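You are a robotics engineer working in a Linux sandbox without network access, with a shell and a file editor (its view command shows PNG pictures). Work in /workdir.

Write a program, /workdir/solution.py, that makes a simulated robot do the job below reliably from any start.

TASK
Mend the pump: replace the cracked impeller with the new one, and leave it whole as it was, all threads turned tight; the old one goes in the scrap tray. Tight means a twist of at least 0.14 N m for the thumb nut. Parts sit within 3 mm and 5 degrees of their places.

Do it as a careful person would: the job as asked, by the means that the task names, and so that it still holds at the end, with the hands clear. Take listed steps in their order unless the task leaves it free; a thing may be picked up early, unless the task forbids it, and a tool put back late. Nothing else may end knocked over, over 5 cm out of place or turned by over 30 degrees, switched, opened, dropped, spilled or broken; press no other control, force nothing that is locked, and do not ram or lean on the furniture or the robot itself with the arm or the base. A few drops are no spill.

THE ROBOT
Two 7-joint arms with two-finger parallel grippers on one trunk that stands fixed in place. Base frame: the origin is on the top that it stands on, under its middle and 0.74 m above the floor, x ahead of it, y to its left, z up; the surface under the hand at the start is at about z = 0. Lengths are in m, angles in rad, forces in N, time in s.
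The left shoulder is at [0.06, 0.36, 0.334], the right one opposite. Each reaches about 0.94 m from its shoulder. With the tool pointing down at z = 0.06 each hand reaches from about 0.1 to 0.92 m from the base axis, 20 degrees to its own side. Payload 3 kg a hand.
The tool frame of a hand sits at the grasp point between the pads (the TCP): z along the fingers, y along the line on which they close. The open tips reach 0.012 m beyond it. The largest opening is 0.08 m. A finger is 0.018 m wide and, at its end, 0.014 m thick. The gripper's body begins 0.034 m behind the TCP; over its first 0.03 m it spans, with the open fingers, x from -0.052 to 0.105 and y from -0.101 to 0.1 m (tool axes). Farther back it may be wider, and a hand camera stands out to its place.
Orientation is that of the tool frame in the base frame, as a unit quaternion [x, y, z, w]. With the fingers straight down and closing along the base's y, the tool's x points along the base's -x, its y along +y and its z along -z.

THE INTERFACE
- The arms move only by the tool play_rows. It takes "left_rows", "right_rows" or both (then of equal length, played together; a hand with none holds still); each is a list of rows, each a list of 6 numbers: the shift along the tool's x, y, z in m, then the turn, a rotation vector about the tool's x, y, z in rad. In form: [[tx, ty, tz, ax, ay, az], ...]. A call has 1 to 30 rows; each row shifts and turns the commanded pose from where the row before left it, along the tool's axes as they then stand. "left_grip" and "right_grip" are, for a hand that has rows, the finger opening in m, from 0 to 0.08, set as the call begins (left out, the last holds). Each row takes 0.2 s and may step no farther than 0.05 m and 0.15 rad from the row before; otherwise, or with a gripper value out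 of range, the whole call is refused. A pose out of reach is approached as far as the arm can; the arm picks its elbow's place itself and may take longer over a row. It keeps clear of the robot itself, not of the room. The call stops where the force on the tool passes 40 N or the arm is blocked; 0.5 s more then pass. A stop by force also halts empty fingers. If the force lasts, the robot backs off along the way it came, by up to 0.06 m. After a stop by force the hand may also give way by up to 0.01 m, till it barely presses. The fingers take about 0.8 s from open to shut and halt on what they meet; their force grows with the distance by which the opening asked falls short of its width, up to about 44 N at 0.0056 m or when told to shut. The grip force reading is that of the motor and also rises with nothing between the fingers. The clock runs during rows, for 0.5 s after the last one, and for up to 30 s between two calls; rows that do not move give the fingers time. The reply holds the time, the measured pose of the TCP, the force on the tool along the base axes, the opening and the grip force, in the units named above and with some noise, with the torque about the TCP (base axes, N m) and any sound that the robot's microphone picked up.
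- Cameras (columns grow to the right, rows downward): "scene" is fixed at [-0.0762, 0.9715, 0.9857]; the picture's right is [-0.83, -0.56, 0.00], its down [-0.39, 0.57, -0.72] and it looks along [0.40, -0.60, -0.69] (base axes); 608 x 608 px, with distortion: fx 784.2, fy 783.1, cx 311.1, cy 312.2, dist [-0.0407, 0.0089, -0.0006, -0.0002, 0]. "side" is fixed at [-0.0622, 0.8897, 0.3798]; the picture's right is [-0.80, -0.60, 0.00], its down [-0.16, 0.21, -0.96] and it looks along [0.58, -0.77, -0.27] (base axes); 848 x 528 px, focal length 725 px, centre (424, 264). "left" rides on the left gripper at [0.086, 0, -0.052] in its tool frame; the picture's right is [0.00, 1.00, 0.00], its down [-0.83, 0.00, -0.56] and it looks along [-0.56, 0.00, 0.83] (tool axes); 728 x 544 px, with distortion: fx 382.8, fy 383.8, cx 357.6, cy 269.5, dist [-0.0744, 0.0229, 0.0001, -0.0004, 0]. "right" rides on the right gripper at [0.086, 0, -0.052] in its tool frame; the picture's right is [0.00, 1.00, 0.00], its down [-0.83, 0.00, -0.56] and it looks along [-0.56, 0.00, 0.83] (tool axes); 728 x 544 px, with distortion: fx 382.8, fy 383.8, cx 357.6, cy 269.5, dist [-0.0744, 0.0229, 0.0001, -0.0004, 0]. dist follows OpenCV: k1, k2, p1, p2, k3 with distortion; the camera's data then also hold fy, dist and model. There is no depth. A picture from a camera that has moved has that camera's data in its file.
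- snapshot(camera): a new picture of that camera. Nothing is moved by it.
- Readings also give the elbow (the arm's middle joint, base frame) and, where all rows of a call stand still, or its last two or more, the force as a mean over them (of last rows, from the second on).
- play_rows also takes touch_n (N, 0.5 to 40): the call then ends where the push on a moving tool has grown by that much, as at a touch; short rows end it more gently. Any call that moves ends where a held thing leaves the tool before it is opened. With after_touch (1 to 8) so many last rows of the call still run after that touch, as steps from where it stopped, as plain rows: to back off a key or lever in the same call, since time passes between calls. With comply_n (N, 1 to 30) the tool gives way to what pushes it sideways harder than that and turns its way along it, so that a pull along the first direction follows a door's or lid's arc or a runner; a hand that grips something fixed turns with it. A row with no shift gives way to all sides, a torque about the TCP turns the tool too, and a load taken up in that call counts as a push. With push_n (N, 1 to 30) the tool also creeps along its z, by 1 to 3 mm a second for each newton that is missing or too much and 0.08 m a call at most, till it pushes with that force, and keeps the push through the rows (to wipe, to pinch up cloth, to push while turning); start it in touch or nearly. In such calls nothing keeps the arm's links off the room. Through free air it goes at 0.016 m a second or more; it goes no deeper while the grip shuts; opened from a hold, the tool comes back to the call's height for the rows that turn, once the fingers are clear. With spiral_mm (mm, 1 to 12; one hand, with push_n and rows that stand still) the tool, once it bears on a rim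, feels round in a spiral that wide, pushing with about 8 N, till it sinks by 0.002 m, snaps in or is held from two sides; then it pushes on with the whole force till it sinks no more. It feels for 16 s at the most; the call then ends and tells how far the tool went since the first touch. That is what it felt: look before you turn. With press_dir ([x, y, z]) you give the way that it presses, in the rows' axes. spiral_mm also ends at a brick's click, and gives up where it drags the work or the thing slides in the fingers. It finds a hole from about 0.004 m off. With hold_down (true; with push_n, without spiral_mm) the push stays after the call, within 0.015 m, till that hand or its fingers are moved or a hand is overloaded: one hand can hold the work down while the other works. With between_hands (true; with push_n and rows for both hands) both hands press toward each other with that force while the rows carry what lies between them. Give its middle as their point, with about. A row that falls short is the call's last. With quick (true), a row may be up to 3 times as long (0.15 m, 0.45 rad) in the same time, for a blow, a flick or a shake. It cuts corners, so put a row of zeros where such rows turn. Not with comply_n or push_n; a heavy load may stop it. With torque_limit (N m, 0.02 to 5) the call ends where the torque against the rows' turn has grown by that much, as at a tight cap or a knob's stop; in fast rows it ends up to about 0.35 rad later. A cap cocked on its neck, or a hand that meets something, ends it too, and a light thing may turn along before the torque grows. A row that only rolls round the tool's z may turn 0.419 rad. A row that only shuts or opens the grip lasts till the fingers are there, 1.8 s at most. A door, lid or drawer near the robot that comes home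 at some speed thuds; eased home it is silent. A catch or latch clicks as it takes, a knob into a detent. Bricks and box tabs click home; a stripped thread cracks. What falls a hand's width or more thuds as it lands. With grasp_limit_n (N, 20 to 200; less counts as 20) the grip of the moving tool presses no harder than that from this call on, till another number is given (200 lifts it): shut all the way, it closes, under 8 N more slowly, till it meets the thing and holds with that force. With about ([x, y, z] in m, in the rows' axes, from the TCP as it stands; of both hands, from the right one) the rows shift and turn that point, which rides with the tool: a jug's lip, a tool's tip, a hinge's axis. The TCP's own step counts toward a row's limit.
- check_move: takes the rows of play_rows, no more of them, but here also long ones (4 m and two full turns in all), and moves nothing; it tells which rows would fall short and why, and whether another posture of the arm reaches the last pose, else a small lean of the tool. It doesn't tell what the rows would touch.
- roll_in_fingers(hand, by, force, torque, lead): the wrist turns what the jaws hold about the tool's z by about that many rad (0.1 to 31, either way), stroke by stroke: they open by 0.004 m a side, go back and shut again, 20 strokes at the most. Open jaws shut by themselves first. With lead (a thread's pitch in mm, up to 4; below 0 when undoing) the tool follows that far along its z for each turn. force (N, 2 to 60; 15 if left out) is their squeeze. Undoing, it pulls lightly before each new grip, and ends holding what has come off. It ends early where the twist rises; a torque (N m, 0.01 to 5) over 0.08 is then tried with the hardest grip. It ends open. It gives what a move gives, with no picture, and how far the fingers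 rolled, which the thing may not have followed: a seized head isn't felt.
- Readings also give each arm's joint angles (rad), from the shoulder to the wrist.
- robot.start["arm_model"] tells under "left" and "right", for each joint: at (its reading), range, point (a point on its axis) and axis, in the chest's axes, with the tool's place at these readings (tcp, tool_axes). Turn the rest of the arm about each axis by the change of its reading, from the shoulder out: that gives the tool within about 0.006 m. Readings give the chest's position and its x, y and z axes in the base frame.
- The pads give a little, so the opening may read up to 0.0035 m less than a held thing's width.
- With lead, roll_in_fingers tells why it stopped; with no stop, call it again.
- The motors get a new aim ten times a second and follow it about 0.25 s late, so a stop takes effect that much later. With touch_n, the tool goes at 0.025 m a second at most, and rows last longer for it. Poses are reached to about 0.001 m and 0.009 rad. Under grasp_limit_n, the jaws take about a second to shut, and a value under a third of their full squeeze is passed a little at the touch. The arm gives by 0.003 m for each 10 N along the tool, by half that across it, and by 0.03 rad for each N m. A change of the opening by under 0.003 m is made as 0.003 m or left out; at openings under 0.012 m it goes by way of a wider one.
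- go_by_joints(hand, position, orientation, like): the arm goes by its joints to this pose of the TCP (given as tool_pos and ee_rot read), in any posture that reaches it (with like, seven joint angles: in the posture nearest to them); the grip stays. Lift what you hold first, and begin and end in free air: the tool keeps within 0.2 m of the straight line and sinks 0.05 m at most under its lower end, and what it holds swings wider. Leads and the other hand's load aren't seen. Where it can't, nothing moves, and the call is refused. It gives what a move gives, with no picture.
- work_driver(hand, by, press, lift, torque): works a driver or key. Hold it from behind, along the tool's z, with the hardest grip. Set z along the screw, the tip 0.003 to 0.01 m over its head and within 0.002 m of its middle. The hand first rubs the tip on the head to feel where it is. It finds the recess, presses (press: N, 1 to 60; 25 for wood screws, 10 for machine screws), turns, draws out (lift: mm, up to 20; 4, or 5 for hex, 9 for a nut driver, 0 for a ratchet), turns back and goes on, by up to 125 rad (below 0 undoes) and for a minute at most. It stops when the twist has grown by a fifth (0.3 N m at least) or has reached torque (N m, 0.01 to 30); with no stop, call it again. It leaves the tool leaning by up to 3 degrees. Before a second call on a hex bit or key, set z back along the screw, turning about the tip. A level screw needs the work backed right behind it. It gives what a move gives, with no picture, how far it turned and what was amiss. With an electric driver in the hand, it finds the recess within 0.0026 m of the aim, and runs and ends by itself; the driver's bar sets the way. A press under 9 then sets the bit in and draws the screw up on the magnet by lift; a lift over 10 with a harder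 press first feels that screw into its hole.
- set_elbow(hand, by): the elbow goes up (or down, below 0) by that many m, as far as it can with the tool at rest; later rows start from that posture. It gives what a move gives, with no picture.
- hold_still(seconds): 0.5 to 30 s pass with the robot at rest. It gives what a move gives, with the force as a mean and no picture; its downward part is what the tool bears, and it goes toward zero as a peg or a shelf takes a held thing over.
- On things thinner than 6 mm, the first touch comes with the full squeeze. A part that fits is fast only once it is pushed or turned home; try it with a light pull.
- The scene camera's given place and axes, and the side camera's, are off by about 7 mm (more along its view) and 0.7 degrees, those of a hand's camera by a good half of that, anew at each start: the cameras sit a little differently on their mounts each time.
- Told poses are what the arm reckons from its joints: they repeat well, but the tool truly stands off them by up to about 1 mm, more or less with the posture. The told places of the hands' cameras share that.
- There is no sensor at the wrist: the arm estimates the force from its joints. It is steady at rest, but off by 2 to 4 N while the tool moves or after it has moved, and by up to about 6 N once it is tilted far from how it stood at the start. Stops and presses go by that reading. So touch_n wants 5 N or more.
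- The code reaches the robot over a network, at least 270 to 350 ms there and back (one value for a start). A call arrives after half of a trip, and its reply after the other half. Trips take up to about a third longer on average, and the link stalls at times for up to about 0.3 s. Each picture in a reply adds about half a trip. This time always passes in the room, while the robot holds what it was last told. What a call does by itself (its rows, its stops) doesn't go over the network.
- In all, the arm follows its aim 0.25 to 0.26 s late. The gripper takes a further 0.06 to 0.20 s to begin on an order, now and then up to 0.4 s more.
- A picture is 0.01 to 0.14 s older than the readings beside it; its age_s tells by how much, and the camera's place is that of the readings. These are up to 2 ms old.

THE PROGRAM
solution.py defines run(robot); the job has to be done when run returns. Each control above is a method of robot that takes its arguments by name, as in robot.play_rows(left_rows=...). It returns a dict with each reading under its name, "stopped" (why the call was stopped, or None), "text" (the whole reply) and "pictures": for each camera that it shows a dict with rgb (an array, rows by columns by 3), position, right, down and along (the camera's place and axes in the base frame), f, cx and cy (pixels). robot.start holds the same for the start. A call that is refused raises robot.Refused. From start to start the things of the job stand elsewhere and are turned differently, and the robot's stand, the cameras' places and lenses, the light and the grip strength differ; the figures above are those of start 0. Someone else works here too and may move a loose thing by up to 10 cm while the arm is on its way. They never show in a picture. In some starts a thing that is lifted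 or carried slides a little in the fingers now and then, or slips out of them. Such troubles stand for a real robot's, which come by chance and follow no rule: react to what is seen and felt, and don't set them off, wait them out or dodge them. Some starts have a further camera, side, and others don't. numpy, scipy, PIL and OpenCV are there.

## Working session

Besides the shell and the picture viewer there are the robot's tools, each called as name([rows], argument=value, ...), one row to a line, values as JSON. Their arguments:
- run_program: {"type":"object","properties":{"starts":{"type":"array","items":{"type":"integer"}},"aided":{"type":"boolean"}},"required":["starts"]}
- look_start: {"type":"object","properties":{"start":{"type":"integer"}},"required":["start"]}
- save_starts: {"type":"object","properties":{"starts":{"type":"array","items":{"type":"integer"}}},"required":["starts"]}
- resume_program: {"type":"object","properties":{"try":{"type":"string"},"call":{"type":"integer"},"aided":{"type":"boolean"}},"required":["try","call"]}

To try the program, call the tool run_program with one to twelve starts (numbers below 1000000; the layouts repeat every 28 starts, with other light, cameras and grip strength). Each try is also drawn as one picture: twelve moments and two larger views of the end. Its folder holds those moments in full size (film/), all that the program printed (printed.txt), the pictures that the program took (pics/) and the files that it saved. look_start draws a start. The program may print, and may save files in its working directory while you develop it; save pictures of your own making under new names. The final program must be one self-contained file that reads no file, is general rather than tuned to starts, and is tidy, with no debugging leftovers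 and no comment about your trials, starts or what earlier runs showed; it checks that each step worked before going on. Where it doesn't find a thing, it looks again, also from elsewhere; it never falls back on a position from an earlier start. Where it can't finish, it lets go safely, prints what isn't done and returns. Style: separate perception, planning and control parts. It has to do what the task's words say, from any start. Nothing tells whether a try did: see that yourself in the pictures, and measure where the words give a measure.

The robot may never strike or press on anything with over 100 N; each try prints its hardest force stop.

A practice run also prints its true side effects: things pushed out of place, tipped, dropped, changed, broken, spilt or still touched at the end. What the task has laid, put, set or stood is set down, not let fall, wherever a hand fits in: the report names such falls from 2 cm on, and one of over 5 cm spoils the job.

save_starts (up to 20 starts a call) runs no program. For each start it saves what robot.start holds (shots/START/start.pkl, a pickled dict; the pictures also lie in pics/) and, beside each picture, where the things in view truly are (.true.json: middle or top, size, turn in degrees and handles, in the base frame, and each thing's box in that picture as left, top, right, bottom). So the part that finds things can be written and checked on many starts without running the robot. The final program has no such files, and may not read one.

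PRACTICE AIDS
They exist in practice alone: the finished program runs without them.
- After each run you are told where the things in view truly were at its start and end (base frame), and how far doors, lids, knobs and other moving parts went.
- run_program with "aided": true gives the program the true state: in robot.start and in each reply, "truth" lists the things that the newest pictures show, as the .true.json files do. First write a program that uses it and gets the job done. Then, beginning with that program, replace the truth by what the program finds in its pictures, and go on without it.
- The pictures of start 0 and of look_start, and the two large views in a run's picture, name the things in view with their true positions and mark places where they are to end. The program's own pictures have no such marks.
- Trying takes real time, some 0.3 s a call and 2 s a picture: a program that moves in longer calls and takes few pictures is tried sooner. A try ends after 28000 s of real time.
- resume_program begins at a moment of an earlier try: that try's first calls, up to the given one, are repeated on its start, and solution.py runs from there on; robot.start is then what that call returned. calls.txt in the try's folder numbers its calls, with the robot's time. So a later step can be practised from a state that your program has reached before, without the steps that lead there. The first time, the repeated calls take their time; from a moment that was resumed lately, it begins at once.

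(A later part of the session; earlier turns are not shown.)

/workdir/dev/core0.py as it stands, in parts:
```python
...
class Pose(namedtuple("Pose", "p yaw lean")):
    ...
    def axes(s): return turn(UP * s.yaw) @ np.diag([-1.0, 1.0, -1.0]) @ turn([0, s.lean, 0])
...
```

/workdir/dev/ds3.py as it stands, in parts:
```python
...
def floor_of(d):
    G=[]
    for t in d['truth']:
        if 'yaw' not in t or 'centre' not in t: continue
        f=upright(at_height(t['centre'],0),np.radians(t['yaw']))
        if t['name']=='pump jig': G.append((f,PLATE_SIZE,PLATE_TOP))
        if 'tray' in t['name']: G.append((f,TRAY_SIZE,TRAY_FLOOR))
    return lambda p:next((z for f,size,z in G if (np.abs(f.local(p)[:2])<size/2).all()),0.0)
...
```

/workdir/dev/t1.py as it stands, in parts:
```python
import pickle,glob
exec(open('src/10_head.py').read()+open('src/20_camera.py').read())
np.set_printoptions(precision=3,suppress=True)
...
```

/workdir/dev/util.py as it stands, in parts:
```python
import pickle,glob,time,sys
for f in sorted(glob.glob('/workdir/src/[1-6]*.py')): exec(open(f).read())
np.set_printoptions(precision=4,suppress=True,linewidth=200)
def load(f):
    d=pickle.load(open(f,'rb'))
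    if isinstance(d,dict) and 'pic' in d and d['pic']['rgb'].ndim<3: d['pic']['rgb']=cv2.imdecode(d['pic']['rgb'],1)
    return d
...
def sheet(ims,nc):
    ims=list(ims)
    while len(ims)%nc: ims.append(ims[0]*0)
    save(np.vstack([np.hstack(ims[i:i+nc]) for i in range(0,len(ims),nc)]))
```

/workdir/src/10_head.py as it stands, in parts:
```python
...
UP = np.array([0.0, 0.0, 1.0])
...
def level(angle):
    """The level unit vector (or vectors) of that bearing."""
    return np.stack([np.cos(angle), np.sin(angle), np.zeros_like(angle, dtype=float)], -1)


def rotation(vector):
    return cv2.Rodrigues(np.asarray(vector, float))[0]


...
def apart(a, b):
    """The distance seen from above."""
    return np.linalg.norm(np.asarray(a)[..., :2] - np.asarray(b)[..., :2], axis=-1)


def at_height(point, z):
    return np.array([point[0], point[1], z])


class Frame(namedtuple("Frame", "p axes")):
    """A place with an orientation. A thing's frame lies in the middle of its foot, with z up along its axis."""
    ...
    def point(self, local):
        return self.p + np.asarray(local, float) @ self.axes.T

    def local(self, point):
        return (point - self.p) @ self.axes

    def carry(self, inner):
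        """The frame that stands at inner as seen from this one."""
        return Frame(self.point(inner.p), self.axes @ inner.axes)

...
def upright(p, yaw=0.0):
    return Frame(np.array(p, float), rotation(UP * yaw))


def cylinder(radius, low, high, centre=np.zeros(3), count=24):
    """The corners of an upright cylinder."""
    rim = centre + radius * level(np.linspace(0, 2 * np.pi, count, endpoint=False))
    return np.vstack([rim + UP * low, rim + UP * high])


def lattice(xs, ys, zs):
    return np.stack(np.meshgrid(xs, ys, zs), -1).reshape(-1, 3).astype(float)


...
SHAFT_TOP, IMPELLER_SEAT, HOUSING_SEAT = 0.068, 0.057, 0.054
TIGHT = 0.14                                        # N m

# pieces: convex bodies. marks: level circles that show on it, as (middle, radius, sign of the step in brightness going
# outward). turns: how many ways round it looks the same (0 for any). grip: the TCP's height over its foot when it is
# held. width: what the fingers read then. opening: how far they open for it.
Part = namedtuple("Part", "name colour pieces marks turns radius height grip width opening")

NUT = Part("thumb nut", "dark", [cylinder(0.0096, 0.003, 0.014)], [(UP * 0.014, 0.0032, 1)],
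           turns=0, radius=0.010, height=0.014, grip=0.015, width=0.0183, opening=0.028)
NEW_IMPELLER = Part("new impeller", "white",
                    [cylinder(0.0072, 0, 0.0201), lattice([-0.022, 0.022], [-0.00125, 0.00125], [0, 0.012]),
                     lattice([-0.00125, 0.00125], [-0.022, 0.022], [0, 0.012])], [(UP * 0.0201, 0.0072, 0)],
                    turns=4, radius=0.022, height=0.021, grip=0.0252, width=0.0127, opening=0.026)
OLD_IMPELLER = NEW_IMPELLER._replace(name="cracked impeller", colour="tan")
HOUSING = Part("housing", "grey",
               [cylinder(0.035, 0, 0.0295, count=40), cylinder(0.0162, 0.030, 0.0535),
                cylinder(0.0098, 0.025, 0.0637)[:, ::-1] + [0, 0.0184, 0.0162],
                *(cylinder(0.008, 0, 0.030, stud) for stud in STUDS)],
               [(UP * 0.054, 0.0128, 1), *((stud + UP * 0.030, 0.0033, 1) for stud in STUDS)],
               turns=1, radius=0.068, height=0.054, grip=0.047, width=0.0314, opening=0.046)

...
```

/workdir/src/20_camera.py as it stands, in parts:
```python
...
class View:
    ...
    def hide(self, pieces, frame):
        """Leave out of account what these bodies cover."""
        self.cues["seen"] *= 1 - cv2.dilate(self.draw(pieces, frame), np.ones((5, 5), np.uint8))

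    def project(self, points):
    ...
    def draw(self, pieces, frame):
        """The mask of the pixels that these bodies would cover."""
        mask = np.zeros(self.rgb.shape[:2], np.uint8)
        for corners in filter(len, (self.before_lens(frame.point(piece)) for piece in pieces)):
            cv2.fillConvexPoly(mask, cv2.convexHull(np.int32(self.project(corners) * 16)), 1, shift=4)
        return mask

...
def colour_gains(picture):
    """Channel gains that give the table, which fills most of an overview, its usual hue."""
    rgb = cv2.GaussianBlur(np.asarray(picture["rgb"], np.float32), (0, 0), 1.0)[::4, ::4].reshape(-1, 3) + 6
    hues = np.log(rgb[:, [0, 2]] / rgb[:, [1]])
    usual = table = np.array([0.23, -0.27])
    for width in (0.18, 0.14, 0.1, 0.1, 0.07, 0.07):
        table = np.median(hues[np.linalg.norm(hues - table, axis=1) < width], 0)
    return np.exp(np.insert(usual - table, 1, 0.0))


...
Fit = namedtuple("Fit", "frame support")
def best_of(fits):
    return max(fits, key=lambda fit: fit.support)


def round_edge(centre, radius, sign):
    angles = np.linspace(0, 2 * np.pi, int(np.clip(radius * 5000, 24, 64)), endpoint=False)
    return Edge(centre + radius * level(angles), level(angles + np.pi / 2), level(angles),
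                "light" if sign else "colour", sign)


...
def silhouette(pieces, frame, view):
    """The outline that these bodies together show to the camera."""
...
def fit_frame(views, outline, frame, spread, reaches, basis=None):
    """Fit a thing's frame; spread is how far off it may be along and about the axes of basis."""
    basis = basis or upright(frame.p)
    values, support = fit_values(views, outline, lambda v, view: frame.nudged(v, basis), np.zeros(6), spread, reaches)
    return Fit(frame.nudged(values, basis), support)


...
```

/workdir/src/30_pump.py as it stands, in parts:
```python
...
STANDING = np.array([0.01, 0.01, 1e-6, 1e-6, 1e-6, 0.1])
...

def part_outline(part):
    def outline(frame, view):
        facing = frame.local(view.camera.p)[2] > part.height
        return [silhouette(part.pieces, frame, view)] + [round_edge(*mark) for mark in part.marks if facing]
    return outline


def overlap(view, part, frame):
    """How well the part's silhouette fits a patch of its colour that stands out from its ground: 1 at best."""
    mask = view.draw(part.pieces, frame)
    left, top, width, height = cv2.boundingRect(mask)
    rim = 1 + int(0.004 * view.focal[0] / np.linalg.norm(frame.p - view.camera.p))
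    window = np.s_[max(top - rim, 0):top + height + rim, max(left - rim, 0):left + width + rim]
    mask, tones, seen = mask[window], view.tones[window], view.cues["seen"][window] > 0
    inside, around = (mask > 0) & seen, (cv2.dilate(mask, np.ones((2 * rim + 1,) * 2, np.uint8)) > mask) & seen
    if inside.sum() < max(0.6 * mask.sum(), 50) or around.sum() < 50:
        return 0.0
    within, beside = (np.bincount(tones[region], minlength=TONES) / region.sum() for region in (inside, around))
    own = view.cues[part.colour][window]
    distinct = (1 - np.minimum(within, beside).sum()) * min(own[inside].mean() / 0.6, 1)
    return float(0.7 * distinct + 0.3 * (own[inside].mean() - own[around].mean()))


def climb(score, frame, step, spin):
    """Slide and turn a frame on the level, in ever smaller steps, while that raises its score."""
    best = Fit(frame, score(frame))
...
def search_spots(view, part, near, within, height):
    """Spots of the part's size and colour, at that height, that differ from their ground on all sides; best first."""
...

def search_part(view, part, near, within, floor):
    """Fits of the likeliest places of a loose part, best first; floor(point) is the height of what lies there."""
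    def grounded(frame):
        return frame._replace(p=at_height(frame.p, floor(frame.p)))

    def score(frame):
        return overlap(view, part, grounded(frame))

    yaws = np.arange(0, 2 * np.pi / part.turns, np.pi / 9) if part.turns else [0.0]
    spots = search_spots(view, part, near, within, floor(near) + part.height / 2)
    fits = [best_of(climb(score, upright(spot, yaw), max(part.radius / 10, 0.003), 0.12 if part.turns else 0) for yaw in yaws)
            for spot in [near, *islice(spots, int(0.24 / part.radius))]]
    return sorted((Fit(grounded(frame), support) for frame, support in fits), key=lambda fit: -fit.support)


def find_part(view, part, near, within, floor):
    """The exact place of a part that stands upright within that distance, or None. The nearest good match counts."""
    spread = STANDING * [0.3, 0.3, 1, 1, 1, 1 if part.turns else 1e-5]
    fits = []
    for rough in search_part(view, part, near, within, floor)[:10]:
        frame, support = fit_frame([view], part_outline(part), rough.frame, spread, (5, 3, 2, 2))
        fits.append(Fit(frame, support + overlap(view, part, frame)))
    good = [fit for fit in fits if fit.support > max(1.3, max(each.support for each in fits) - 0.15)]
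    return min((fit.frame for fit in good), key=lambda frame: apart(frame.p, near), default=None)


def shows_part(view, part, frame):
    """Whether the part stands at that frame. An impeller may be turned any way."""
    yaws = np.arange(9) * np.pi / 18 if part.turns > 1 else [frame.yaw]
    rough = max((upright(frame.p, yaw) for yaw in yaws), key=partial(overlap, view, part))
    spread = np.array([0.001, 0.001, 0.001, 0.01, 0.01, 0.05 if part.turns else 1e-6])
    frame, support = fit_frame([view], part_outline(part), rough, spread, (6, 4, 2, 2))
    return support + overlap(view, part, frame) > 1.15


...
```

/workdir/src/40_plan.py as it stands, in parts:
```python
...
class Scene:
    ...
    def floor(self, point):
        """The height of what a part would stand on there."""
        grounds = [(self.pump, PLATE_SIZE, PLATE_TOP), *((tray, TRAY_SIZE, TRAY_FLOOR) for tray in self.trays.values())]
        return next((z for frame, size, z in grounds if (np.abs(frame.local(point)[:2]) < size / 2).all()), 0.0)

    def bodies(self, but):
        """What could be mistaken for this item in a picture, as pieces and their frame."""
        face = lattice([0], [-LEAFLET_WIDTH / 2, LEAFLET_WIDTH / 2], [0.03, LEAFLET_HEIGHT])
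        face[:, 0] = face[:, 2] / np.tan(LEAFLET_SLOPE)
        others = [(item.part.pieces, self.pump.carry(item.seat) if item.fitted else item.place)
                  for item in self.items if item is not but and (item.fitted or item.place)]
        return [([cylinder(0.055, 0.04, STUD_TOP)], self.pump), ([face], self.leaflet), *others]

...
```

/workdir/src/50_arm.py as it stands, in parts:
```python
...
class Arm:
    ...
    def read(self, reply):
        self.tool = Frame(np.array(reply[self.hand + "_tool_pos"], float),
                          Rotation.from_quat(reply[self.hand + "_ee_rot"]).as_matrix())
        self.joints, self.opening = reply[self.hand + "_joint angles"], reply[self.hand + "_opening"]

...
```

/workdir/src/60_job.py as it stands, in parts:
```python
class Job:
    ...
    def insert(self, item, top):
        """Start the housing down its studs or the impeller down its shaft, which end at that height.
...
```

```bash
cd /workdir; for f in dev/ds3.py dev/ds4.py; do echo "# $f"; cat $f; done; ls -la dev/*.pkl; python - <<'E'
import pickle
d=pickle.load(open('/workdir/runs/026_start35/v0149.pkl','rb'))
print([t for t in d['truth'] if t['name']=='thumb nut'])
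L=pickle.load(open('/workdir/runs/026_start28/log.pkl','rb'))
print([e['r']['text'] for e in L if e['n']==294][0][:900])
E
cat dev/x10.py | head -40
```

```text
# dev/ds3.py
exec(open('/workdir/dev/ds2.py').read().split("\nif __name__=='__main__':\n  rows")[0])
def floor_of(d):
    G=[]
    for t in d['truth']:
        if 'yaw' not in t or 'centre' not in t: continue
        f=upright(at_height(t['centre'],0),np.radians(t['yaw']))
        if t['name']=='pump jig': G.append((f,PLATE_SIZE,PLATE_TOP))
        if 'tray' in t['name']: G.append((f,TRAY_SIZE,TRAY_FLOOR))
    return lambda p:next((z for f,size,z in G if (np.abs(f.local(p)[:2])<size/2).all()),0.0)
def clear(d,v,c):
    part,f=frame_of(c); m=v.draw(part.pieces,f)
    u=v.project(f.point(np.vstack(part.pieces)))
    if (u<5).any() or (u>[722,538]).any(): return False
    if d['item']: v.hide({p.name:p for p in PARTS.values()}[d['item']].pieces,v.tool.carry(Frame(*d['hold'])))
    if (m*v.cues['seen']).sum()<.9*m.sum(): return False
    for t in d['truth']:
        if 'centre' in t and t['name']=='pump jig':
            o=v.draw([cylinder(.056,0,.098),cylinder(.02,0,.11),cylinder(.02,.06,.082,np.array([.05,.018,0])),cylinder(.035,0,.05,np.array([-.045,0,0]))],upright(at_height(t['centre'],0),np.radians(t['yaw'])))
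            if (o*m).sum()>0: return False
        if 'centre' in t and t['name']=='pump housing' and part is not HOUSING:
            o=v.draw([cylinder(.06,-.027,.027)],upright(t['centre']))
            if (o*m).sum()>0: return False
    return True
def one(i):
    c=C[i]; d=load(c[0]); v=mk(d)
    if not clear(d,v,c): return None
    part,f=frame_of(c); rng=np.random.default_rng(i); fl=floor_of(d); t0=time.time()
    for t in d['truth']:
        if t['name']=='pump jig':
            P=upright(at_height(t['centre'],0),np.radians(t['yaw'])); v.hide([cylinder(.056,.04,.099),cylinder(.018,.04,.109),cylinder(.01,.06,.082,np.array([.06,.018,0]))],P)
        if t['name']=='pump leaflet':
            y=np.radians(t['yaw'])+np.pi/2; L=upright(at_height(t['centre'],0)-0.0965*level(y),y)
            v.hide([lattice([.02],[-.21,.21],[.03]).tolist()+lattice([.17],[-.21,.21],[.265]).tolist()],L) if 0 else None
    near=f.p+level(rng.uniform(0,7))*rng.uniform(.03,.1)
    others=[np.array(t['centre']) for t in d['truth'] if t['name']==c[1] and 'centre' in t and t['centre'][2]<.05]
    spread = STANDING * [0.3, 0.3, 1, 1, 1, 1 if part.turns else 1e-5]; out=[]
    for k,r in enumerate(search_part(v,part,near,.25,fl)):
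        fr,su=fit_frame([v],part_outline(part),r.frame,spread,(5,3,2,2))
        e=apart(fr.p,f.p); ey=abs(wrap(fr.yaw-f.yaw,2*np.pi/part.turns)) if part.turns else 0
        kind=1 if e<.003 and ey<.15 else 2 if (part is NUT and min(apart(fr.p,o) for o in others)<.004) else 3 if e<part.radius else 0
        out.append((kind,k,su,overlap(v,part,fr),e,*fr.p))
    return i,c[1],c[0][14:],np.linalg.norm(f.p-v.camera.p),np.array(out),time.time()-t0
if __name__=='__main__':
    from multiprocessing import Pool
    with Pool(2) as p: R=[r for r in p.map(one,range(len(C)),4) if r]
    pickle.dump(R,open('/workdir/dev/ds3.pkl','wb'))
# dev/ds4.py
import pickle,numpy as np,cv2
np.set_printoptions(precision=2,suppress=True,linewidth=200)
R=pickle.load(open('/workdir/dev/ds3.pkl','rb')); tiles=[]
for name in ('thumb nut','new impeller','cracked impeller','pump housing'):
    rr=[r for r in R if r[1]==name]; miss=[r for r in rr if not (r[4][:,0]==1).any()]
    print(name,len(rr),'missed',[(r[2],round(r[3],2)) for r in miss][:12],'time %.1f'%np.mean([r[5] for r in rr]))
    im=np.zeros((400,400,3),np.uint8); im[::80]=im[:,::80]=60
    T=[]
    for r in rr:
        for o in r[4]: cv2.circle(im,(int(o[2]*400),int(400-o[3]*400)),2,{0:(0,0,255),1:(0,255,0),2:(0,160,0),3:(255,120,0)}[o[0]],-1)
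        t=r[4][r[4][:,0]==1]
        if len(t): T.append(((t[:,2]+t[:,3]).max(),t[:,1].min(),r[2],round(r[3],2)))
    F=sorted([(round(o[2]+o[3],2),r[2],o[2:4],o[5:7].round(3)) for r in rr for o in r[4] if o[0]in(0,)],key=lambda x:-x[0])
    print('  worst true',[('%.2f'%t[0],*t[2:]) for t in sorted(T)[:6]],'max rank',max(t[1] for t in T)); print('  best false',F[:5]); tiles.append(im)
cv2.imwrite('/workdir/pics/a.png',np.hstack(tiles))
-rw-r--r-- 1 agent agent     276 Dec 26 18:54 dev/cal0R.pkl
-rw-r--r-- 1 agent agent   56768 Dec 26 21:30 dev/ds.pkl
-rw-r--r-- 1 agent agent 1110062 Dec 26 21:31 dev/ds2.pkl
-rw-r--r-- 1 agent agent  461752 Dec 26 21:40 dev/ds3.pkl
[{'name': 'thumb nut', 'centre': [0.203, 0.062, 0.007], 'size': [0.02, 0.019, 0.014], 'yaw': -115.0, 'tilt': 0, 'foot_top_z': [0.0, 0.014]}, {'name': 'thumb nut', 'centre': [0.342, -0.077, 0.01], 'size': [0.02, 0.019, 0.014], 'yaw': 91.0, 'tilt': 90, 'foot_top_z': [-0.002, 0.021]}, {'name': 'thumb nut', 'centre': [0.163, -0.099, 0.091], 'size': [0.02, 0.019, 0.014], 'yaw': -128.0, 'tilt': 0, 'foot_top_z': [0.084, 0.098]}]
time_s: 671.2
left_tool_pos: [0.2195, 0.6895, 0.42]
left_ee_rot: [-0.531, 0.848, 0.001, 0.001]
left_contact_force: [0.3, 0.2, -0.2]
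left_moment: [0.05, 0.09, -0.07]
left_opening: 0.0456
left_grasp_force: 0.1
left_joint angles: [-1.086, -0.616, -0.026, 2.431, -0.016, 1.323, 0.014]
left_elbow: [0.0041, 0.2589, 0.6401]
right_tool_pos: [0.1619, 0.1868, 0.3702]
right_ee_rot: [0.092, 0.996, -0.001, 0.0]
right_contact_force: [0.7, -0.3, 0.6]
right_moment: [0.1, 0.28, -0.27]
right_opening: 0.0289
right_grasp_force: 0.1
right_joint angles: [1.239, 0.0, 0.148, 1.969, 0.0, 1.175, 1.573]
right_elbow: [0.075, -0.2791, 0.6502]
right hand out of reach, approached as far as the arm can: row 1 (row 1: the arm would meet the other arm; short by 0.011 m and 0.0 rad)
right joints allow a turn about the tool's z of: [0.0, 0.0]
chest position: [-0.0002, 0.0001, 0.334]
chest axes: [[1.0, 0.0, 0.0], [0.0, 1.0, 
exec(open('/workdir/dev/ds3.py').read().split("\nif __name__=='__main__':\n    from multi")[0])
R=pickle.load(open('/workdir/dev/ds3.pkl','rb')); ims=[]; seen=set()
for r in R:
    if (r[4][:,0]==1).any() or (r[2][:11],r[1]) in seen: continue
    seen.add((r[2][:11],r[1]))
    c=C[r[0]]; d=load(c[0]); v=mk(d); part,f=frame_of(c)
    print(r[1:3],f.p); print(r[4][np.argsort(r[4][:,4])[:2]])
    ims.append(cv2.resize(draw(v,pts(part_outline(part),f,v),k=1),(485,362)))
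sheet(ims,3)
```

```bash
cd /workdir; python - <<'E'
import re
def sub(f,a,b,n=1):
    s=open(f).read(); assert s.count(a)>=1,(f,a); open(f,'w').write(s.replace(a,b) if n==0 else s.replace(a,b,n))
H='src/10_head.py'
sub(H,'''# pieces: convex bodies. marks: level circles that show on it, as (middle, radius, sign of the step in brightness going
# outward). turns: how many ways round it looks the same (0 for any). grip: the TCP's height over its foot when it is
# held. width: what the fingers read then. opening: how far they open for it.
Part = namedtuple("Part", "name colour pieces marks turns radius height grip width opening")

NUT = Part("thumb nut", "dark", [cylinder(0.0096, 0.003, 0.014)], [(UP * 0.014, 0.0032, 1)],
           turns=0, radius=0.010, height=0.014, grip=0.015, width=0.0183, opening=0.028)
''','''# pieces: convex bodies. marks: circles on its upper side and its foot, as (middle, radius, sign of the step in
# brightness going outward). tilts: the angles at which it can lie when tipped. turns: how many ways round it looks the
# same (0 for any). grip: the TCP's height over its foot when it is held. width: what the fingers read then.
# opening: how far they open for it.
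Part = namedtuple("Part", "name colour pieces marks tilts turns radius height grip width opening")

KNURL, COLLAR = cylinder(0.0096, 0.003, 0.014), cylinder(0.007, 0, 0.003)
NUT = Part("thumb nut", "dark", [KNURL, COLLAR], [(UP * 0.014, 0.0032, 1), (UP * 0, 0.0032, 1), (UP * 0, 0.007, -1)],
           tilts=(np.pi / 2, np.pi), turns=0, radius=0.010, height=0.014, grip=0.015, width=0.0183, opening=0.028)
''')
sub(H,'''                    turns=4, radius=0.022,''','''                    tilts=(np.pi / 2, 2.39, np.pi), turns=4, radius=0.022,''')
sub(H,'''               turns=1, radius=0.068,''','''               tilts=(), turns=1, radius=0.068,''')
C='src/20_camera.py'
sub(C,'''    usual = table = np.array([0.23, -0.27])
    for width in (0.18, 0.14, 0.1, 0.1, 0.07, 0.07):
        table = np.median(hues[np.linalg.norm(hues - table, axis=1) < width], 0)
    return np.exp(np.insert(usual - table, 1, 0.0))
''','''    table = np.median(hues, 0)
    for share in (0.6, 0.5, 0.5, 0.4, 0.4, 0.4):
        distances = np.linalg.norm(hues - table, axis=1)
        table = np.median(hues[distances <= np.quantile(distances, share)], 0)
    return np.exp(np.insert(TABLE_HUE - table, 1, 0.0))
''')
sub(H,'''TIGHT = 0.14 ''','''TABLE_HUE = np.array([0.23, -0.27])                 # log(red / green), log(blue / green)
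TIGHT = 0.14 ''')
sub(C,'''        "teal":''','''        "brass": (blue < -0.5) | (light > usual + 0.9),
        "teal":''')
E
cat > /tmp/a.py <<'E'
exec(open('/workdir/dev/util.py').read())
import os
rows=[]
for r in sorted(glob.glob('runs/02[2356]*')):
    fs=sorted(glob.glob(r+'/v*.pkl'))[:2]
    for f in fs:
        d=load(f); g=colour_gains(d['pic']); rows.append((np.abs(np.log(g/d['gains'])).max(),f,g,d['gains']))
rows.sort(key=lambda x:-np.nan_to_num(x[0],nan=9))
for x in rows[:6]: print(x)
G=np.log([x[2] for x in rows]); print(G.min(0),G.max(0),G.std(0),len(G))
E
python /tmp/a.py; cat dev/ds2.py | head -30; cat dev/ds.py | head -30
```

```text
(np.float64(nan), 'runs/026_start38/v0004.pkl', array([1.213 , 1.    , 0.8466]), array([nan,  1., nan]))
(np.float64(0.008979722857475177), 'runs/026_start40/v0004.pkl', array([1.039 , 1.    , 0.9825]), array([1.0444, 1.    , 0.9737]))
(np.float64(0.008133888244628762), 'runs/025_start49/v0004.pkl', array([0.9855, 1.    , 0.9959]), array([0.9795, 1.    , 1.0041]))
(np.float64(0.007834374904632504), 'runs/026_start51/v0006.pkl', array([0.9789, 1.    , 1.0641]), array([0.9826, 1.    , 1.0558]))
(np.float64(0.006084620952606084), 'runs/025_start44/v0004.pkl', array([1.062 , 1.    , 0.9497]), array([1.0657, 1.    , 0.9439]))
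(np.float64(0.005672916769981583), 'runs/023_start15/v0005.pkl', array([0.9852, 1.    , 0.9818]), array([0.9882, 1.    , 0.9762]))
[-0.0352  0.     -0.1665] [0.1931 0.     0.0622] [0.036  0.     0.0398] 96
exec(open('/workdir/dev/ds.py').read().split("if __name__")[0])
C=pickle.load(open('/workdir/dev/ds.pkl','rb'))
def frame_of(c):
    part=PARTS[c[1]]; f=upright(at_height(c[2],c[4]),np.radians(c[3]))
    if part is HOUSING: f=f._replace(p=f.point([-.0085,-.0095,0]))
    return part,f
if __name__=='__main__':
  rows=[];last=None
  for c in C:
    if c[0]!=last: d=load(c[0]); v=mk(d); last=c[0]
    part,f=frame_of(c)
    m=v.draw(part.pieces,f); seen=v.cues['seen']>0
    if m.sum()==0 or (m*seen).sum()<.9*m.sum(): continue
    rim=1+int(.004*v.focal[0]/np.linalg.norm(f.p-v.camera.p))
    K=lambda r:np.ones((2*r+1,)*2,np.uint8)
    ins=(cv2.erode(m,K(max(rim//4,1)))>0)&seen; out=(cv2.dilate(m,K(rim+2))>0)&(cv2.dilate(m,K(3))==0)&seen
    if ins.sum()<10: continue
    r,g,b=np.moveaxis(cv2.GaussianBlur(v.rgb*d['gains'].astype(np.float32),(0,0),.8)+6,2,0)
    red,blue=np.log(r/g),np.log(b/g); li=v.cues['light']; usual=np.median(li[v.cues['wood']>0]) if v.cues['wood'].any() else np.median(li)
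    F=np.stack([red,blue,li-usual],-1); own=v.cues[part.colour]
    rng=np.random.default_rng(0)
    rows.append((c[1],c[0][14:],own[ins].mean(),own[out].mean(),F[ins][rng.integers(ins.sum(),size=100)],F[out][rng.integers(out.sum(),size=100)]))
  pickle.dump(rows,open('/workdir/dev/ds2.pkl','wb'))
# dataset of loose parts in saved views
exec(open('/workdir/dev/util.py').read())
import os
PARTS={'thumb nut':NUT,'new impeller':NEW_IMPELLER,'cracked impeller':OLD_IMPELLER,'pump housing':HOUSING}
def cases(pattern):
    out=[]
    for f in sorted(glob.glob(f'/workdir/runs/{pattern}/v*.pkl')):
        d=pickle.load(open(f,'rb'))
        if not d.get('truth') or 'mount' not in d or not np.any(d['mount']): continue
        pic=d['pic']; cam=np.array(pic['position']); al=np.array(pic['along'])
        for t in d['truth']:
            part=next((p for n,p in PARTS.items() if n==t['name'] or (p is HOUSING and 'housing' in t['name'])),None)
            if part is None or 'centre' not in t or t['tilt']>3: continue
            c=np.array(t['centre']); foot=c[2]-part.height/2
            if foot>0.012: continue
            v=c-cam; dist=np.linalg.norm(v)
            if dist>0.36 or v@al/dist<0.8: continue
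            out.append((f,t['name'],c,t['yaw'],0.004 if 0.002<foot<0.007 else 0.0))
    return out
if __name__=='__main__':
    C=cases('02[0-9]_*'); pickle.dump(C,open('/workdir/dev/ds.pkl','wb'))
    from collections import Counter
    print(Counter(c[1] for c in C))
```

```bash
cd /workdir; cat > dev/ed.py <<'E'
def sub(f,a,b,n=1):
    f='/workdir/src/'+{'H':'10_head','C':'20_camera','P':'30_pump','L':'40_plan','A':'50_arm','J':'60_job'}[f]+'.py'
    s=open(f).read(); assert s.count(a)>=1,(f,a); open(f,'w').write(s.replace(a,b) if n==0 else s.replace(a,b,n))
def between(f,a,b,new):
    g='/workdir/src/'+{'H':'10_head','C':'20_camera','P':'30_pump','L':'40_plan','A':'50_arm','J':'60_job'}[f]+'.py'
    s=open(g).read(); i=s.index(a); j=s.index(b,i+1) if b else len(s); open(g,'w').write(s[:i]+new+s[j:])
E
python - <<'E'
exec(open('/workdir/dev/ed.py').read())
between('P','def part_outline(part):','def overlap','''def part_outline(part):
    def outline(frame, view):
        eye = frame.local(view.camera.p)
        facing = [mark for mark in part.marks if eye[2] * (1 if mark[0].any() else -1) > 0.3 * np.linalg.norm(eye)]
        return [silhouette(part.pieces, frame, view)] + [round_edge(*mark) for mark in facing]
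    return outline


''')
sub('P','''    own = view.cues[part.colour][window]
    distinct = (1 - np.minimum(within, beside).sum()) * min(own[inside].mean() / 0.6, 1)
    return float(0.7 * distinct + 0.3 * (own[inside].mean() - own[around].mean()))
''','''    own = view.cues[part.colour][window]
    if part is NUT:
        collar = view.draw([COLLAR], frame) > view.draw([KNURL], frame) * (frame.local(view.camera.p)[2] > 0)
        own = np.where(collar[window], view.cues["brass"][window], own)
    distinct = (1 - np.minimum(within, beside).sum()) * min(own[inside].mean() / 0.6, 1)
    return float(0.7 * distinct + 0.3 * (own[inside].mean() - own[around].mean()))
''')
between('P','def search_part(','def shows_part','''def stances(part, tilt):
    """The frames, turned all ways, in which a part rests at this tilt with its middle over the origin."""
    tipped = Frame(np.zeros(3), rotation(level(np.pi / 4) * tilt))
    lowest = tipped.point(np.vstack(part.pieces))[:, 2].min()
    tipped = tipped._replace(p=at_height(-tipped.point(UP * part.height / 2), -lowest))
    turns = 1 if np.sin(tilt) > 0.1 else part.turns
    yaws = np.arange(0, 2 * np.pi / turns, np.pi / 9) if turns else [0.0]
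    return [upright(np.zeros(3), yaw).carry(tipped) for yaw in yaws]


def search_part(view, part, near, within, floor):
    """Fits of the likeliest places of a loose part, standing or tipped, best first. floor(point) is the height of what
    lies there."""
    fits, step = [], max(part.radius / 10, 0.003)
    for spot in [near, *islice(search_spots(view, part, near, within, floor(near) + part.height / 2), int(0.24 / part.radius))]:
        ground = upright(at_height(spot, floor(spot)))
        for frames in (stances(part, tilt) for tilt in (0, *part.tilts)):
            frames = sorted(map(ground.carry, frames), key=lambda frame: -overlap(view, part, frame))
            fits.append(best_of(climb(partial(overlap, view, part), frame, step, 0.12 if len(frames) > 1 else 0)
                                for frame in frames[:6]))
    return sorted(fits, key=lambda fit: -fit.support)


''' + '''def find_part(view, part, near, within, floor):
    pass


''')
E
```

```text
(no output)
```

```bash
cd /workdir; python - <<'E'
exec(open('/workdir/dev/ed.py').read())
between('P','def find_part(','def shows_part','''def settle(view, part, rough, leaning):
    """Fit a loose part's outline, as it rests on the level or, if leaning, on some edge."""
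    spread = np.array([0.006, 0.006, 0.004, 0.1, 0.1, 0.1]) if leaning else STANDING * [0.3, 0.3, 1, 1, 1, 1]
    frame, support = fit_frame([view], part_outline(part), rough, spread, (12, 8, 5, 3, 2, 2) if leaning else (5, 3, 2, 2))
    return Fit(frame, support + overlap(view, part, frame) - 0.15 * leaning)


def find_part(view, part, near, within, floor):
    """The exact frame of a loose part within that distance, or None. The nearest good match counts."""
    fits = [settle(view, part, rough.frame, leaning)
            for rough in search_part(view, part, near, within, floor)[:12] for leaning in (False, True)]
    good = [fit for fit in fits if fit.support > max(1.3, best_of(fits).support - 0.15)]
    nearest = min((fit.frame for fit in good), key=lambda frame: apart(frame.p, near), default=None)
    return nearest and best_of(fit for fit in good if apart(fit.frame.p, nearest.p) < 2 * part.radius).frame


''')
E
cat > dev/dt.py <<'E'
# dataset test of find_part with stances.  dt.py pattern out [only-tipped] [stride]
exec(open('/workdir/dev/ds3.py').read().split("\ndef clear")[0])
def cases(pattern):
    out=[]
    for f in sorted(glob.glob(f'/workdir/runs/{pattern}/v*.pkl')):
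        d=pickle.load(open(f,'rb'))
        if not d.get('truth') or 'mount' not in d or not np.any(d['mount']): continue
        pic=d['pic']; cam=np.array(pic['position']); al=np.array(pic['along'])
        for t in d['truth']:
            if t['name'] not in PARTS or 'centre' not in t or t['centre'][2]>.04: continue
            v=np.array(t['centre'])-cam; dist=np.linalg.norm(v)
            if dist<0.36 and v@al/dist>0.8: out.append((f,t['name'],np.array(t['centre']),t['yaw'],t['tilt']))
    return out
def middle(part,fr): return fr.point([.0085,.0095,.027] if part is HOUSING else UP*part.height/2)
def prepare(c):
    d=load(c[0]); v=mk(d); part=PARTS[c[1]]; ball=[cylinder(part.radius*.85,-part.height/2,part.height/2)]; f=upright(c[2])
    m=v.draw(ball,f); u=v.project(f.point(ball[0]))
    if (u<5).any() or (u>[722,538]).any(): return
    if d['item']: v.hide({p.name:p for p in PARTS.values()}[d['item']].pieces,v.tool.carry(Frame(*d['hold'])))
    for t in d['truth']:
        if 'centre' not in t: continue
        if t['name']=='pump jig':
            P=upright(at_height(t['centre'],0),np.radians(t['yaw'])); v.hide([cylinder(.056,.04,.099),cylinder(.018,.04,.109),cylinder(.01,.06,.082,np.array([.06,.018,0]))],P)
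            if (m*v.draw([cylinder(.056,0,.05),cylinder(.035,0,.05,np.array([-.045,0,0]))],P)).sum(): return
        if t['name']=='pump leaflet':
            y=np.radians(t['yaw'])+np.pi/2; L=upright(at_height(t['centre'],0)-0.0965*level(y),y)
            v.hide([np.vstack([lattice([.02],[-.21,.21],[.03]),lattice([.17],[-.21,.21],[.265])])],L)
        if t['name'] in PARTS and apart(t['centre'],c[2])>.001 and t['centre'][2]<.04:
            o=PARTS[t['name']]; v.hide([cylinder(o.radius*(.8 if o is HOUSING else 1.1),-o.height/2,o.height/2)],upright(t['centre']))
    if (m*v.cues['seen']).sum()<.8*m.sum(): return
    return d,v,part
def one(a):
    i,c=a; p=prepare(c)
    if not p: return
    d,v,part=p; rng=np.random.default_rng(i); t0=time.time(); near=at_height(c[2],0)+level(rng.uniform(0,7))*rng.uniform(.03,.1); out=[]
    for k,r in enumerate(search_part(v,part,near,.25,floor_of(d))[:14]):
        for le in (0,1):
            fr,su=settle(v,part,r.frame,le)
            out.append((k,le,su,overlap(v,part,fr),apart(middle(part,fr),c[2]),np.degrees(fr.tilt),np.degrees(fr.yaw),np.degrees(np.arctan2(fr.axes[1,2],fr.axes[0,2])),*fr.p))
    return c,np.linalg.norm(c[2]-v.camera.p),np.array(out),time.time()-t0
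if __name__=='__main__':
    from multiprocessing import Pool
    cv2.setNumThreads(1)
    C=[c for p in sys.argv[1].split(',') for c in cases(p)]
    T=[c for c in C if c[4]>3]; U=[c for c in C if c[4]<=3]; st=int(sys.argv[3])
    C=T[::int(sys.argv[4]) if len(sys.argv)>4 else 1]+(U[::st] if st else []); print(len(T),len(U),len(C))
    with Pool(2) as p: R=[r for r in p.map(one,list(enumerate(C)),2) if r]
    pickle.dump(R,open(sys.argv[2],'wb'))
E
cat > dev/dt2.py <<'E'
import pickle,sys,numpy as np
np.set_printoptions(precision=2,suppress=True,linewidth=200)
R=[r for f in sys.argv[1].split(',') for r in pickle.load(open(f,'rb'))]; V=len(sys.argv)>2
RAD={'thumb nut':.008,'new impeller':.015,'cracked impeller':.015,'pump housing':.04}
G={}
for c,dist,o,dt in R: G.setdefault((c[1],int(round(c[4]/30)*30) if c[4]>25 else 10*(c[4]>3)),[]).append((c,dist,o,dt))
for key,rr in sorted(G.items()):
    rows=[]
    for c,dist,o,dt in rr:
        at=o[:,4]<RAD[c[1]]*2; right=at&(np.abs(o[:,5]-c[4])<(4 if c[4]<25 and 'hous' in c[1] else 14))&(o[:,4]<.005)
        b=lambda m:o[m][o[m][:,2].argmax()] if m.any() else np.zeros(o.shape[1])
        rows.append((c[0][14:-4],dist,b(right),b(at&~right),b(~at),c))
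    ok=[r for r in rows if r[2][2]>max(1.3,r[3][2],r[4][2])]
    wrong=[r for r in rows if r[3][2]>max(1.3,r[2][2],r[4][2])]; false=[r for r in rows if r[4][2]>max(1.3,r[2][2]-.15)]
    print(key,len(rows),'ok',len(ok),'wrong stance',len(wrong),'false',len(false),'maxfalse %.2f'%max(r[4][2] for r in rows),'time %.1f'%np.mean([r[3] for r in rr]),'true q',np.quantile([r[2][2] for r in rows],[0,.1,.5]),'margin q',np.quantile([r[2][2]-r[3][2] for r in rows],[0,.1,.5]))
    for r in sorted(rows,key=lambda r:min(r[2][2]-1.3,r[2][2]-r[3][2],r[2][2]-r[4][2]))[:int(sys.argv[2]) if V else 0]:
        print('    ',r[0],'d%.2f'%r[1],'T',r[5][4],'right k%d l%d %.2f t%d'%(*r[2][:3],r[2][5]),'| wrong l%d %.2f t%d e%.0f'%(*r[3][1:3],r[3][5],r[3][4]*1e3),'| false l%d %.2f t%d'%(*r[4][1:3],r[4][5]))
E
time OMP_NUM_THREADS=1 python dev/dt.py '026_*' /tmp/d1.pkl 8; python dev/dt2.py /tmp/d1.pkl 6
```

```text
109 433 164
('cracked impeller', 0) 1 ok 1 wrong stance 0 false 0 maxfalse 0.00 time 1.7 true q [1.8 1.8 1.8] margin q [0.19 0.19 0.19]
     026_start70/v0592 d0.35 T 0 right k0 l0 1.80 t0 | wrong l0 1.61 t180 e4 | false l0 0.00 t0
('new impeller', 0) 5 ok 5 wrong stance 0 false 0 maxfalse 1.21 time 8.5 true q [1.74 1.75 1.86] margin q [0.11 0.19 0.37]
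     026_start40/v0251 d0.22 T 0 right k0 l0 1.74 t0 | wrong l0 1.63 t180 e1 | false l0 1.16 t89
     026_start70/v0269 d0.14 T 0 right k0 l0 1.93 t0 | wrong l1 1.62 t178 e1 | false l0 1.02 t90
     026_start28/v0255 d0.13 T 0 right k1 l0 1.78 t0 | wrong l1 1.40 t175 e0 | false l0 0.80 t136
     026_start58/v0256 d0.15 T 0 right k0 l0 1.93 t0 | wrong l1 1.55 t178 e1 | false l0 0.78 t180
     026_start45/v0265 d0.14 T 0 right k0 l0 1.86 t0 | wrong l1 1.42 t179 e2 | false l0 1.21 t90
('pump housing', 0) 2 ok 1 wrong stance 0 false 0 maxfalse 0.74 time 2.0 true q [0.   0.18 0.91] margin q [-1.1  -0.88  0.03]
     026_start55/v0263 d0.28 T 0 right k0 l0 0.00 t0 | wrong l0 1.10 t0 e25 | false l0 0.72 t0
     026_start40/v0292 d0.15 T 0 right k0 l0 1.83 t0 | wrong l0 0.67 t0 e77 | false l0 0.74 t0
('pump housing', 10) 18 ok 18 wrong stance 0 false 0 maxfalse 1.13 time 2.1 true q [1.56 1.58 1.63] margin q [0.2  0.21 0.31]
     026_start51/v0334 d0.29 T 8 right k0 l1 1.57 t8 | wrong l1 1.37 t8 e21 | false l0 0.93 t0
     026_start51/v0345 d0.20 T 8 right k0 l1 1.65 t8 | wrong l1 1.45 t8 e21 | false l0 1.13 t0
     026_start51/v0332 d0.20 T 8 right k1 l1 1.66 t8 | wrong l1 1.45 t8 e21 | false l0 1.01 t0
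     026_start51/v0323 d0.20 T 8 right k1 l1 1.67 t8 | wrong l1 1.46 t8 e21 | false l0 1.04 t0
     026_start51/v0325 d0.29 T 8 right k0 l1 1.63 t8 | wrong l1 1.41 t8 e21 | false l0 0.90 t0
     026_start51/v0288 d0.29 T 8 right k0 l1 1.60 t8 | wrong l1 1.36 t8 e21 | false l1 0.88 t3
('thumb nut', 0) 35 ok 34 wrong stance 0 false 0 maxfalse 1.50 time 6.9 true q [0.   1.51 1.73] margin q [0.   0.18 0.29]
     026_start40/v0211 d0.17 T 0 right k0 l0 0.00 t0 | wrong l0 0.00 t0 e0 | false l0 1.26 t90
     026_start35/v0439 d0.33 T 0 right k0 l0 1.65 t0 | wrong l0 1.64 t89 e1 | false l0 1.04 t0
     026_start55/v0225 d0.20 T 0 right k2 l0 1.46 t0 | wrong l0 1.33 t90 e2 | false l0 0.96 t89
     026_start35/v0389 d0.19 T 0 right k0 l0 1.49 t0 | wrong l0 1.32 t90 e4 | false l0 1.14 t180
     026_start45/v0211 d0.10 T 0 right k1 l0 1.50 t0 | wrong l0 1.23 t90 e2 | false l0 0.95 t89
     026_start45/v0292 d0.20 T 0 right k1 l0 1.62 t0 | wrong l0 1.42 t89 e1 | false l0 1.34 t89
('thumb nut', 90) 39 ok 39 wrong stance 0 false 1 maxfalse 1.43 time 7.4 true q [1.45 1.49 1.76] margin q [0.09 0.15 0.47]
     026_start35/v0278 d0.19 T 90 right k1 l0 1.50 t90 | wrong l0 1.12 t0 e1 | false l0 1.42 t90
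     026_start35/v0441 d0.29 T 90 right k0 l0 1.50 t89 | wrong l0 1.41 t0 e1 | false l0 1.15 t89
     026_start35/v0453 d0.29 T 90 right k0 l0 1.47 t89 | wrong l0 1.38 t0 e1 | false l0 0.82 t89
     026_start35/v0409 d0.29 T 90 right k0 l0 1.47 t89 | wrong l0 1.37 t0 e2 | false l0 0.83 t90
     026_start35/v0385 d0.29 T 90 right k0 l0 1.50 t89 | wrong l0 1.37 t0 e1 | false l0 0.97 t89
     026_start35/v0423 d0.13 T 90 right k0 l0 1.45 t90 | wrong l0 1.18 t0 e2 | false l0 1.27 t89
('thumb nut', 180) 34 ok 18 wrong stance 0 false 0 maxfalse 1.27 time 6.8 true q [0.   0.   1.49] margin q [0.   0.   0.21]
     026_start70/v0212 d0.24 T 180 right k0 l0 0.00 t0 | wrong l0 0.00 t0 e0 | false l0 1.01 t0
     026_start70/v0214 d0.33 T 180 right k0 l0 0.00 t0 | wrong l0 0.00 t0 e0 | false l0 1.09 t90
     026_start70/v0472 d0.33 T 180 right k0 l0 0.00 t0 | wrong l0 0.00 t0 e0 | false l0 1.07 t90
     026_start70/v0474 d0.29 T 180 right k0 l0 0.00 t0 | wrong l0 0.00 t0 e0 | false l0 1.25 t90
     026_start70/v0492 d0.33 T 180 right k0 l0 0.00 t0 | wrong l0 0.00 t0 e0 | false l0 1.00 t90
     026_start70/v0494 d0.29 T 180 right k0 l0 0.00 t0 | wrong l0 0.00 t0 e0 | false l0 1.27 t89
real	7m12.762s
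user	14m6.305s
sys	0m2.700s
```

```bash
cd /workdir; cat > /tmp/a.py <<'E'
exec(open('/workdir/dev/dt.py').read().split("if __name__=='__main__':\n    from multi")[0])
R=pickle.load(open('/tmp/d1.pkl','rb')); ims=[]
def frame(o):
    t,y,b=np.radians(o[5:8]); return Frame(o[8:11],rotation(level(b+np.pi/2)*t))
def tile(c,o):
    d,v,part=prepare(c); f=frame(o)
    for dr in (0,1):
        ims.append(cv2.resize(draw(v,pts(part_outline(part),f,v) if dr else [np.zeros((1,3))],k=3,around=f.point(UP*.007),half=45),(240,240)))
seen=set()
for c,dist,o,dt in R:
    if c[1]=='thumb nut' and c[0][14:-4] in ('026_start35/v0278','026_start35/v0423','026_start35/v0441','026_start70/v0462','026_start70/v0445','026_start35/v0149') and c[4]>3:
        m=o[o[:,4]<.005]; tile(c,m[m[:,2].argmax()]); print(c[0],m[m[:,2].argmax()])
F=sorted([(x[2],c,x) for c,dist,o,dt in R if c[1]=='thumb nut' for x in o if x[4]>.016],key=lambda a:-a[0])
for s,c,x in F:
    k=(c[0][14:25],*np.round(x[8:10],2))
    if k in seen: continue
    seen.add(k); print(c[0],x[:6]); tile(c,x)
    if len(seen)==9: break
sheet(ims,6)
E
python /tmp/a.py
```

```text
/workdir/runs/026_start35/v0149.pkl [   0.        0.        1.838     0.8864    0.0013   90.     -132.6018 -177.6018    0.3499   -0.0776    0.0096]
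/workdir/runs/026_start35/v0278.pkl [   1.        0.        1.5029    0.8416    0.0006   90.     -127.4238 -172.4238    0.3495   -0.0763    0.0096]
/workdir/runs/026_start35/v0423.pkl [   0.        0.        1.4456    0.9295    0.0008   90.     -133.5442 -178.5442    0.3491   -0.0776    0.0096]
/workdir/runs/026_start35/v0441.pkl [   0.        0.        1.503     0.8624    0.0014   90.     -130.1278 -175.1278    0.3492   -0.0778    0.0096]
/workdir/runs/026_start70/v0445.pkl [  0.       1.       1.5346   0.919    0.0029 176.8429 -86.6417  91.6105   0.2927  -0.0163   0.0161]
/workdir/runs/026_start70/v0462.pkl [  0.       1.       1.49     0.8841   0.0032 177.0705 -18.1426 125.8277   0.2949  -0.016    0.0169]
/workdir/runs/026_start35/v0489.pkl [ 7.      0.      1.5027  0.7086  0.2328 90.    ]
/workdir/runs/026_start51/v0278.pkl [ 6.      0.      1.4858  0.7226  0.1445 90.    ]
/workdir/runs/026_start35/v0232.pkl [ 1.      0.      1.4302  0.8468  0.144  90.    ]
/workdir/runs/026_start35/v0278.pkl [ 0.      0.      1.4212  0.8587  0.2197 90.    ]
/workdir/runs/026_start35/v0236.pkl [ 9.      0.      1.4158  0.6345  0.1168 90.    ]
/workdir/runs/026_start45/v0292.pkl [ 4.      0.      1.3448  0.8782  0.0918 90.    ]
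/workdir/runs/026_start35/v0219.pkl [ 12.       0.       1.3303   0.797    0.2733 180.    ]
/workdir/runs/026_start35/v0377.pkl [ 4.      0.      1.3132  0.6132  0.1641 90.    ]
/workdir/runs/026_start51/v0278.pkl [ 8.      0.      1.3115  0.7169  0.1439 90.    ]
```

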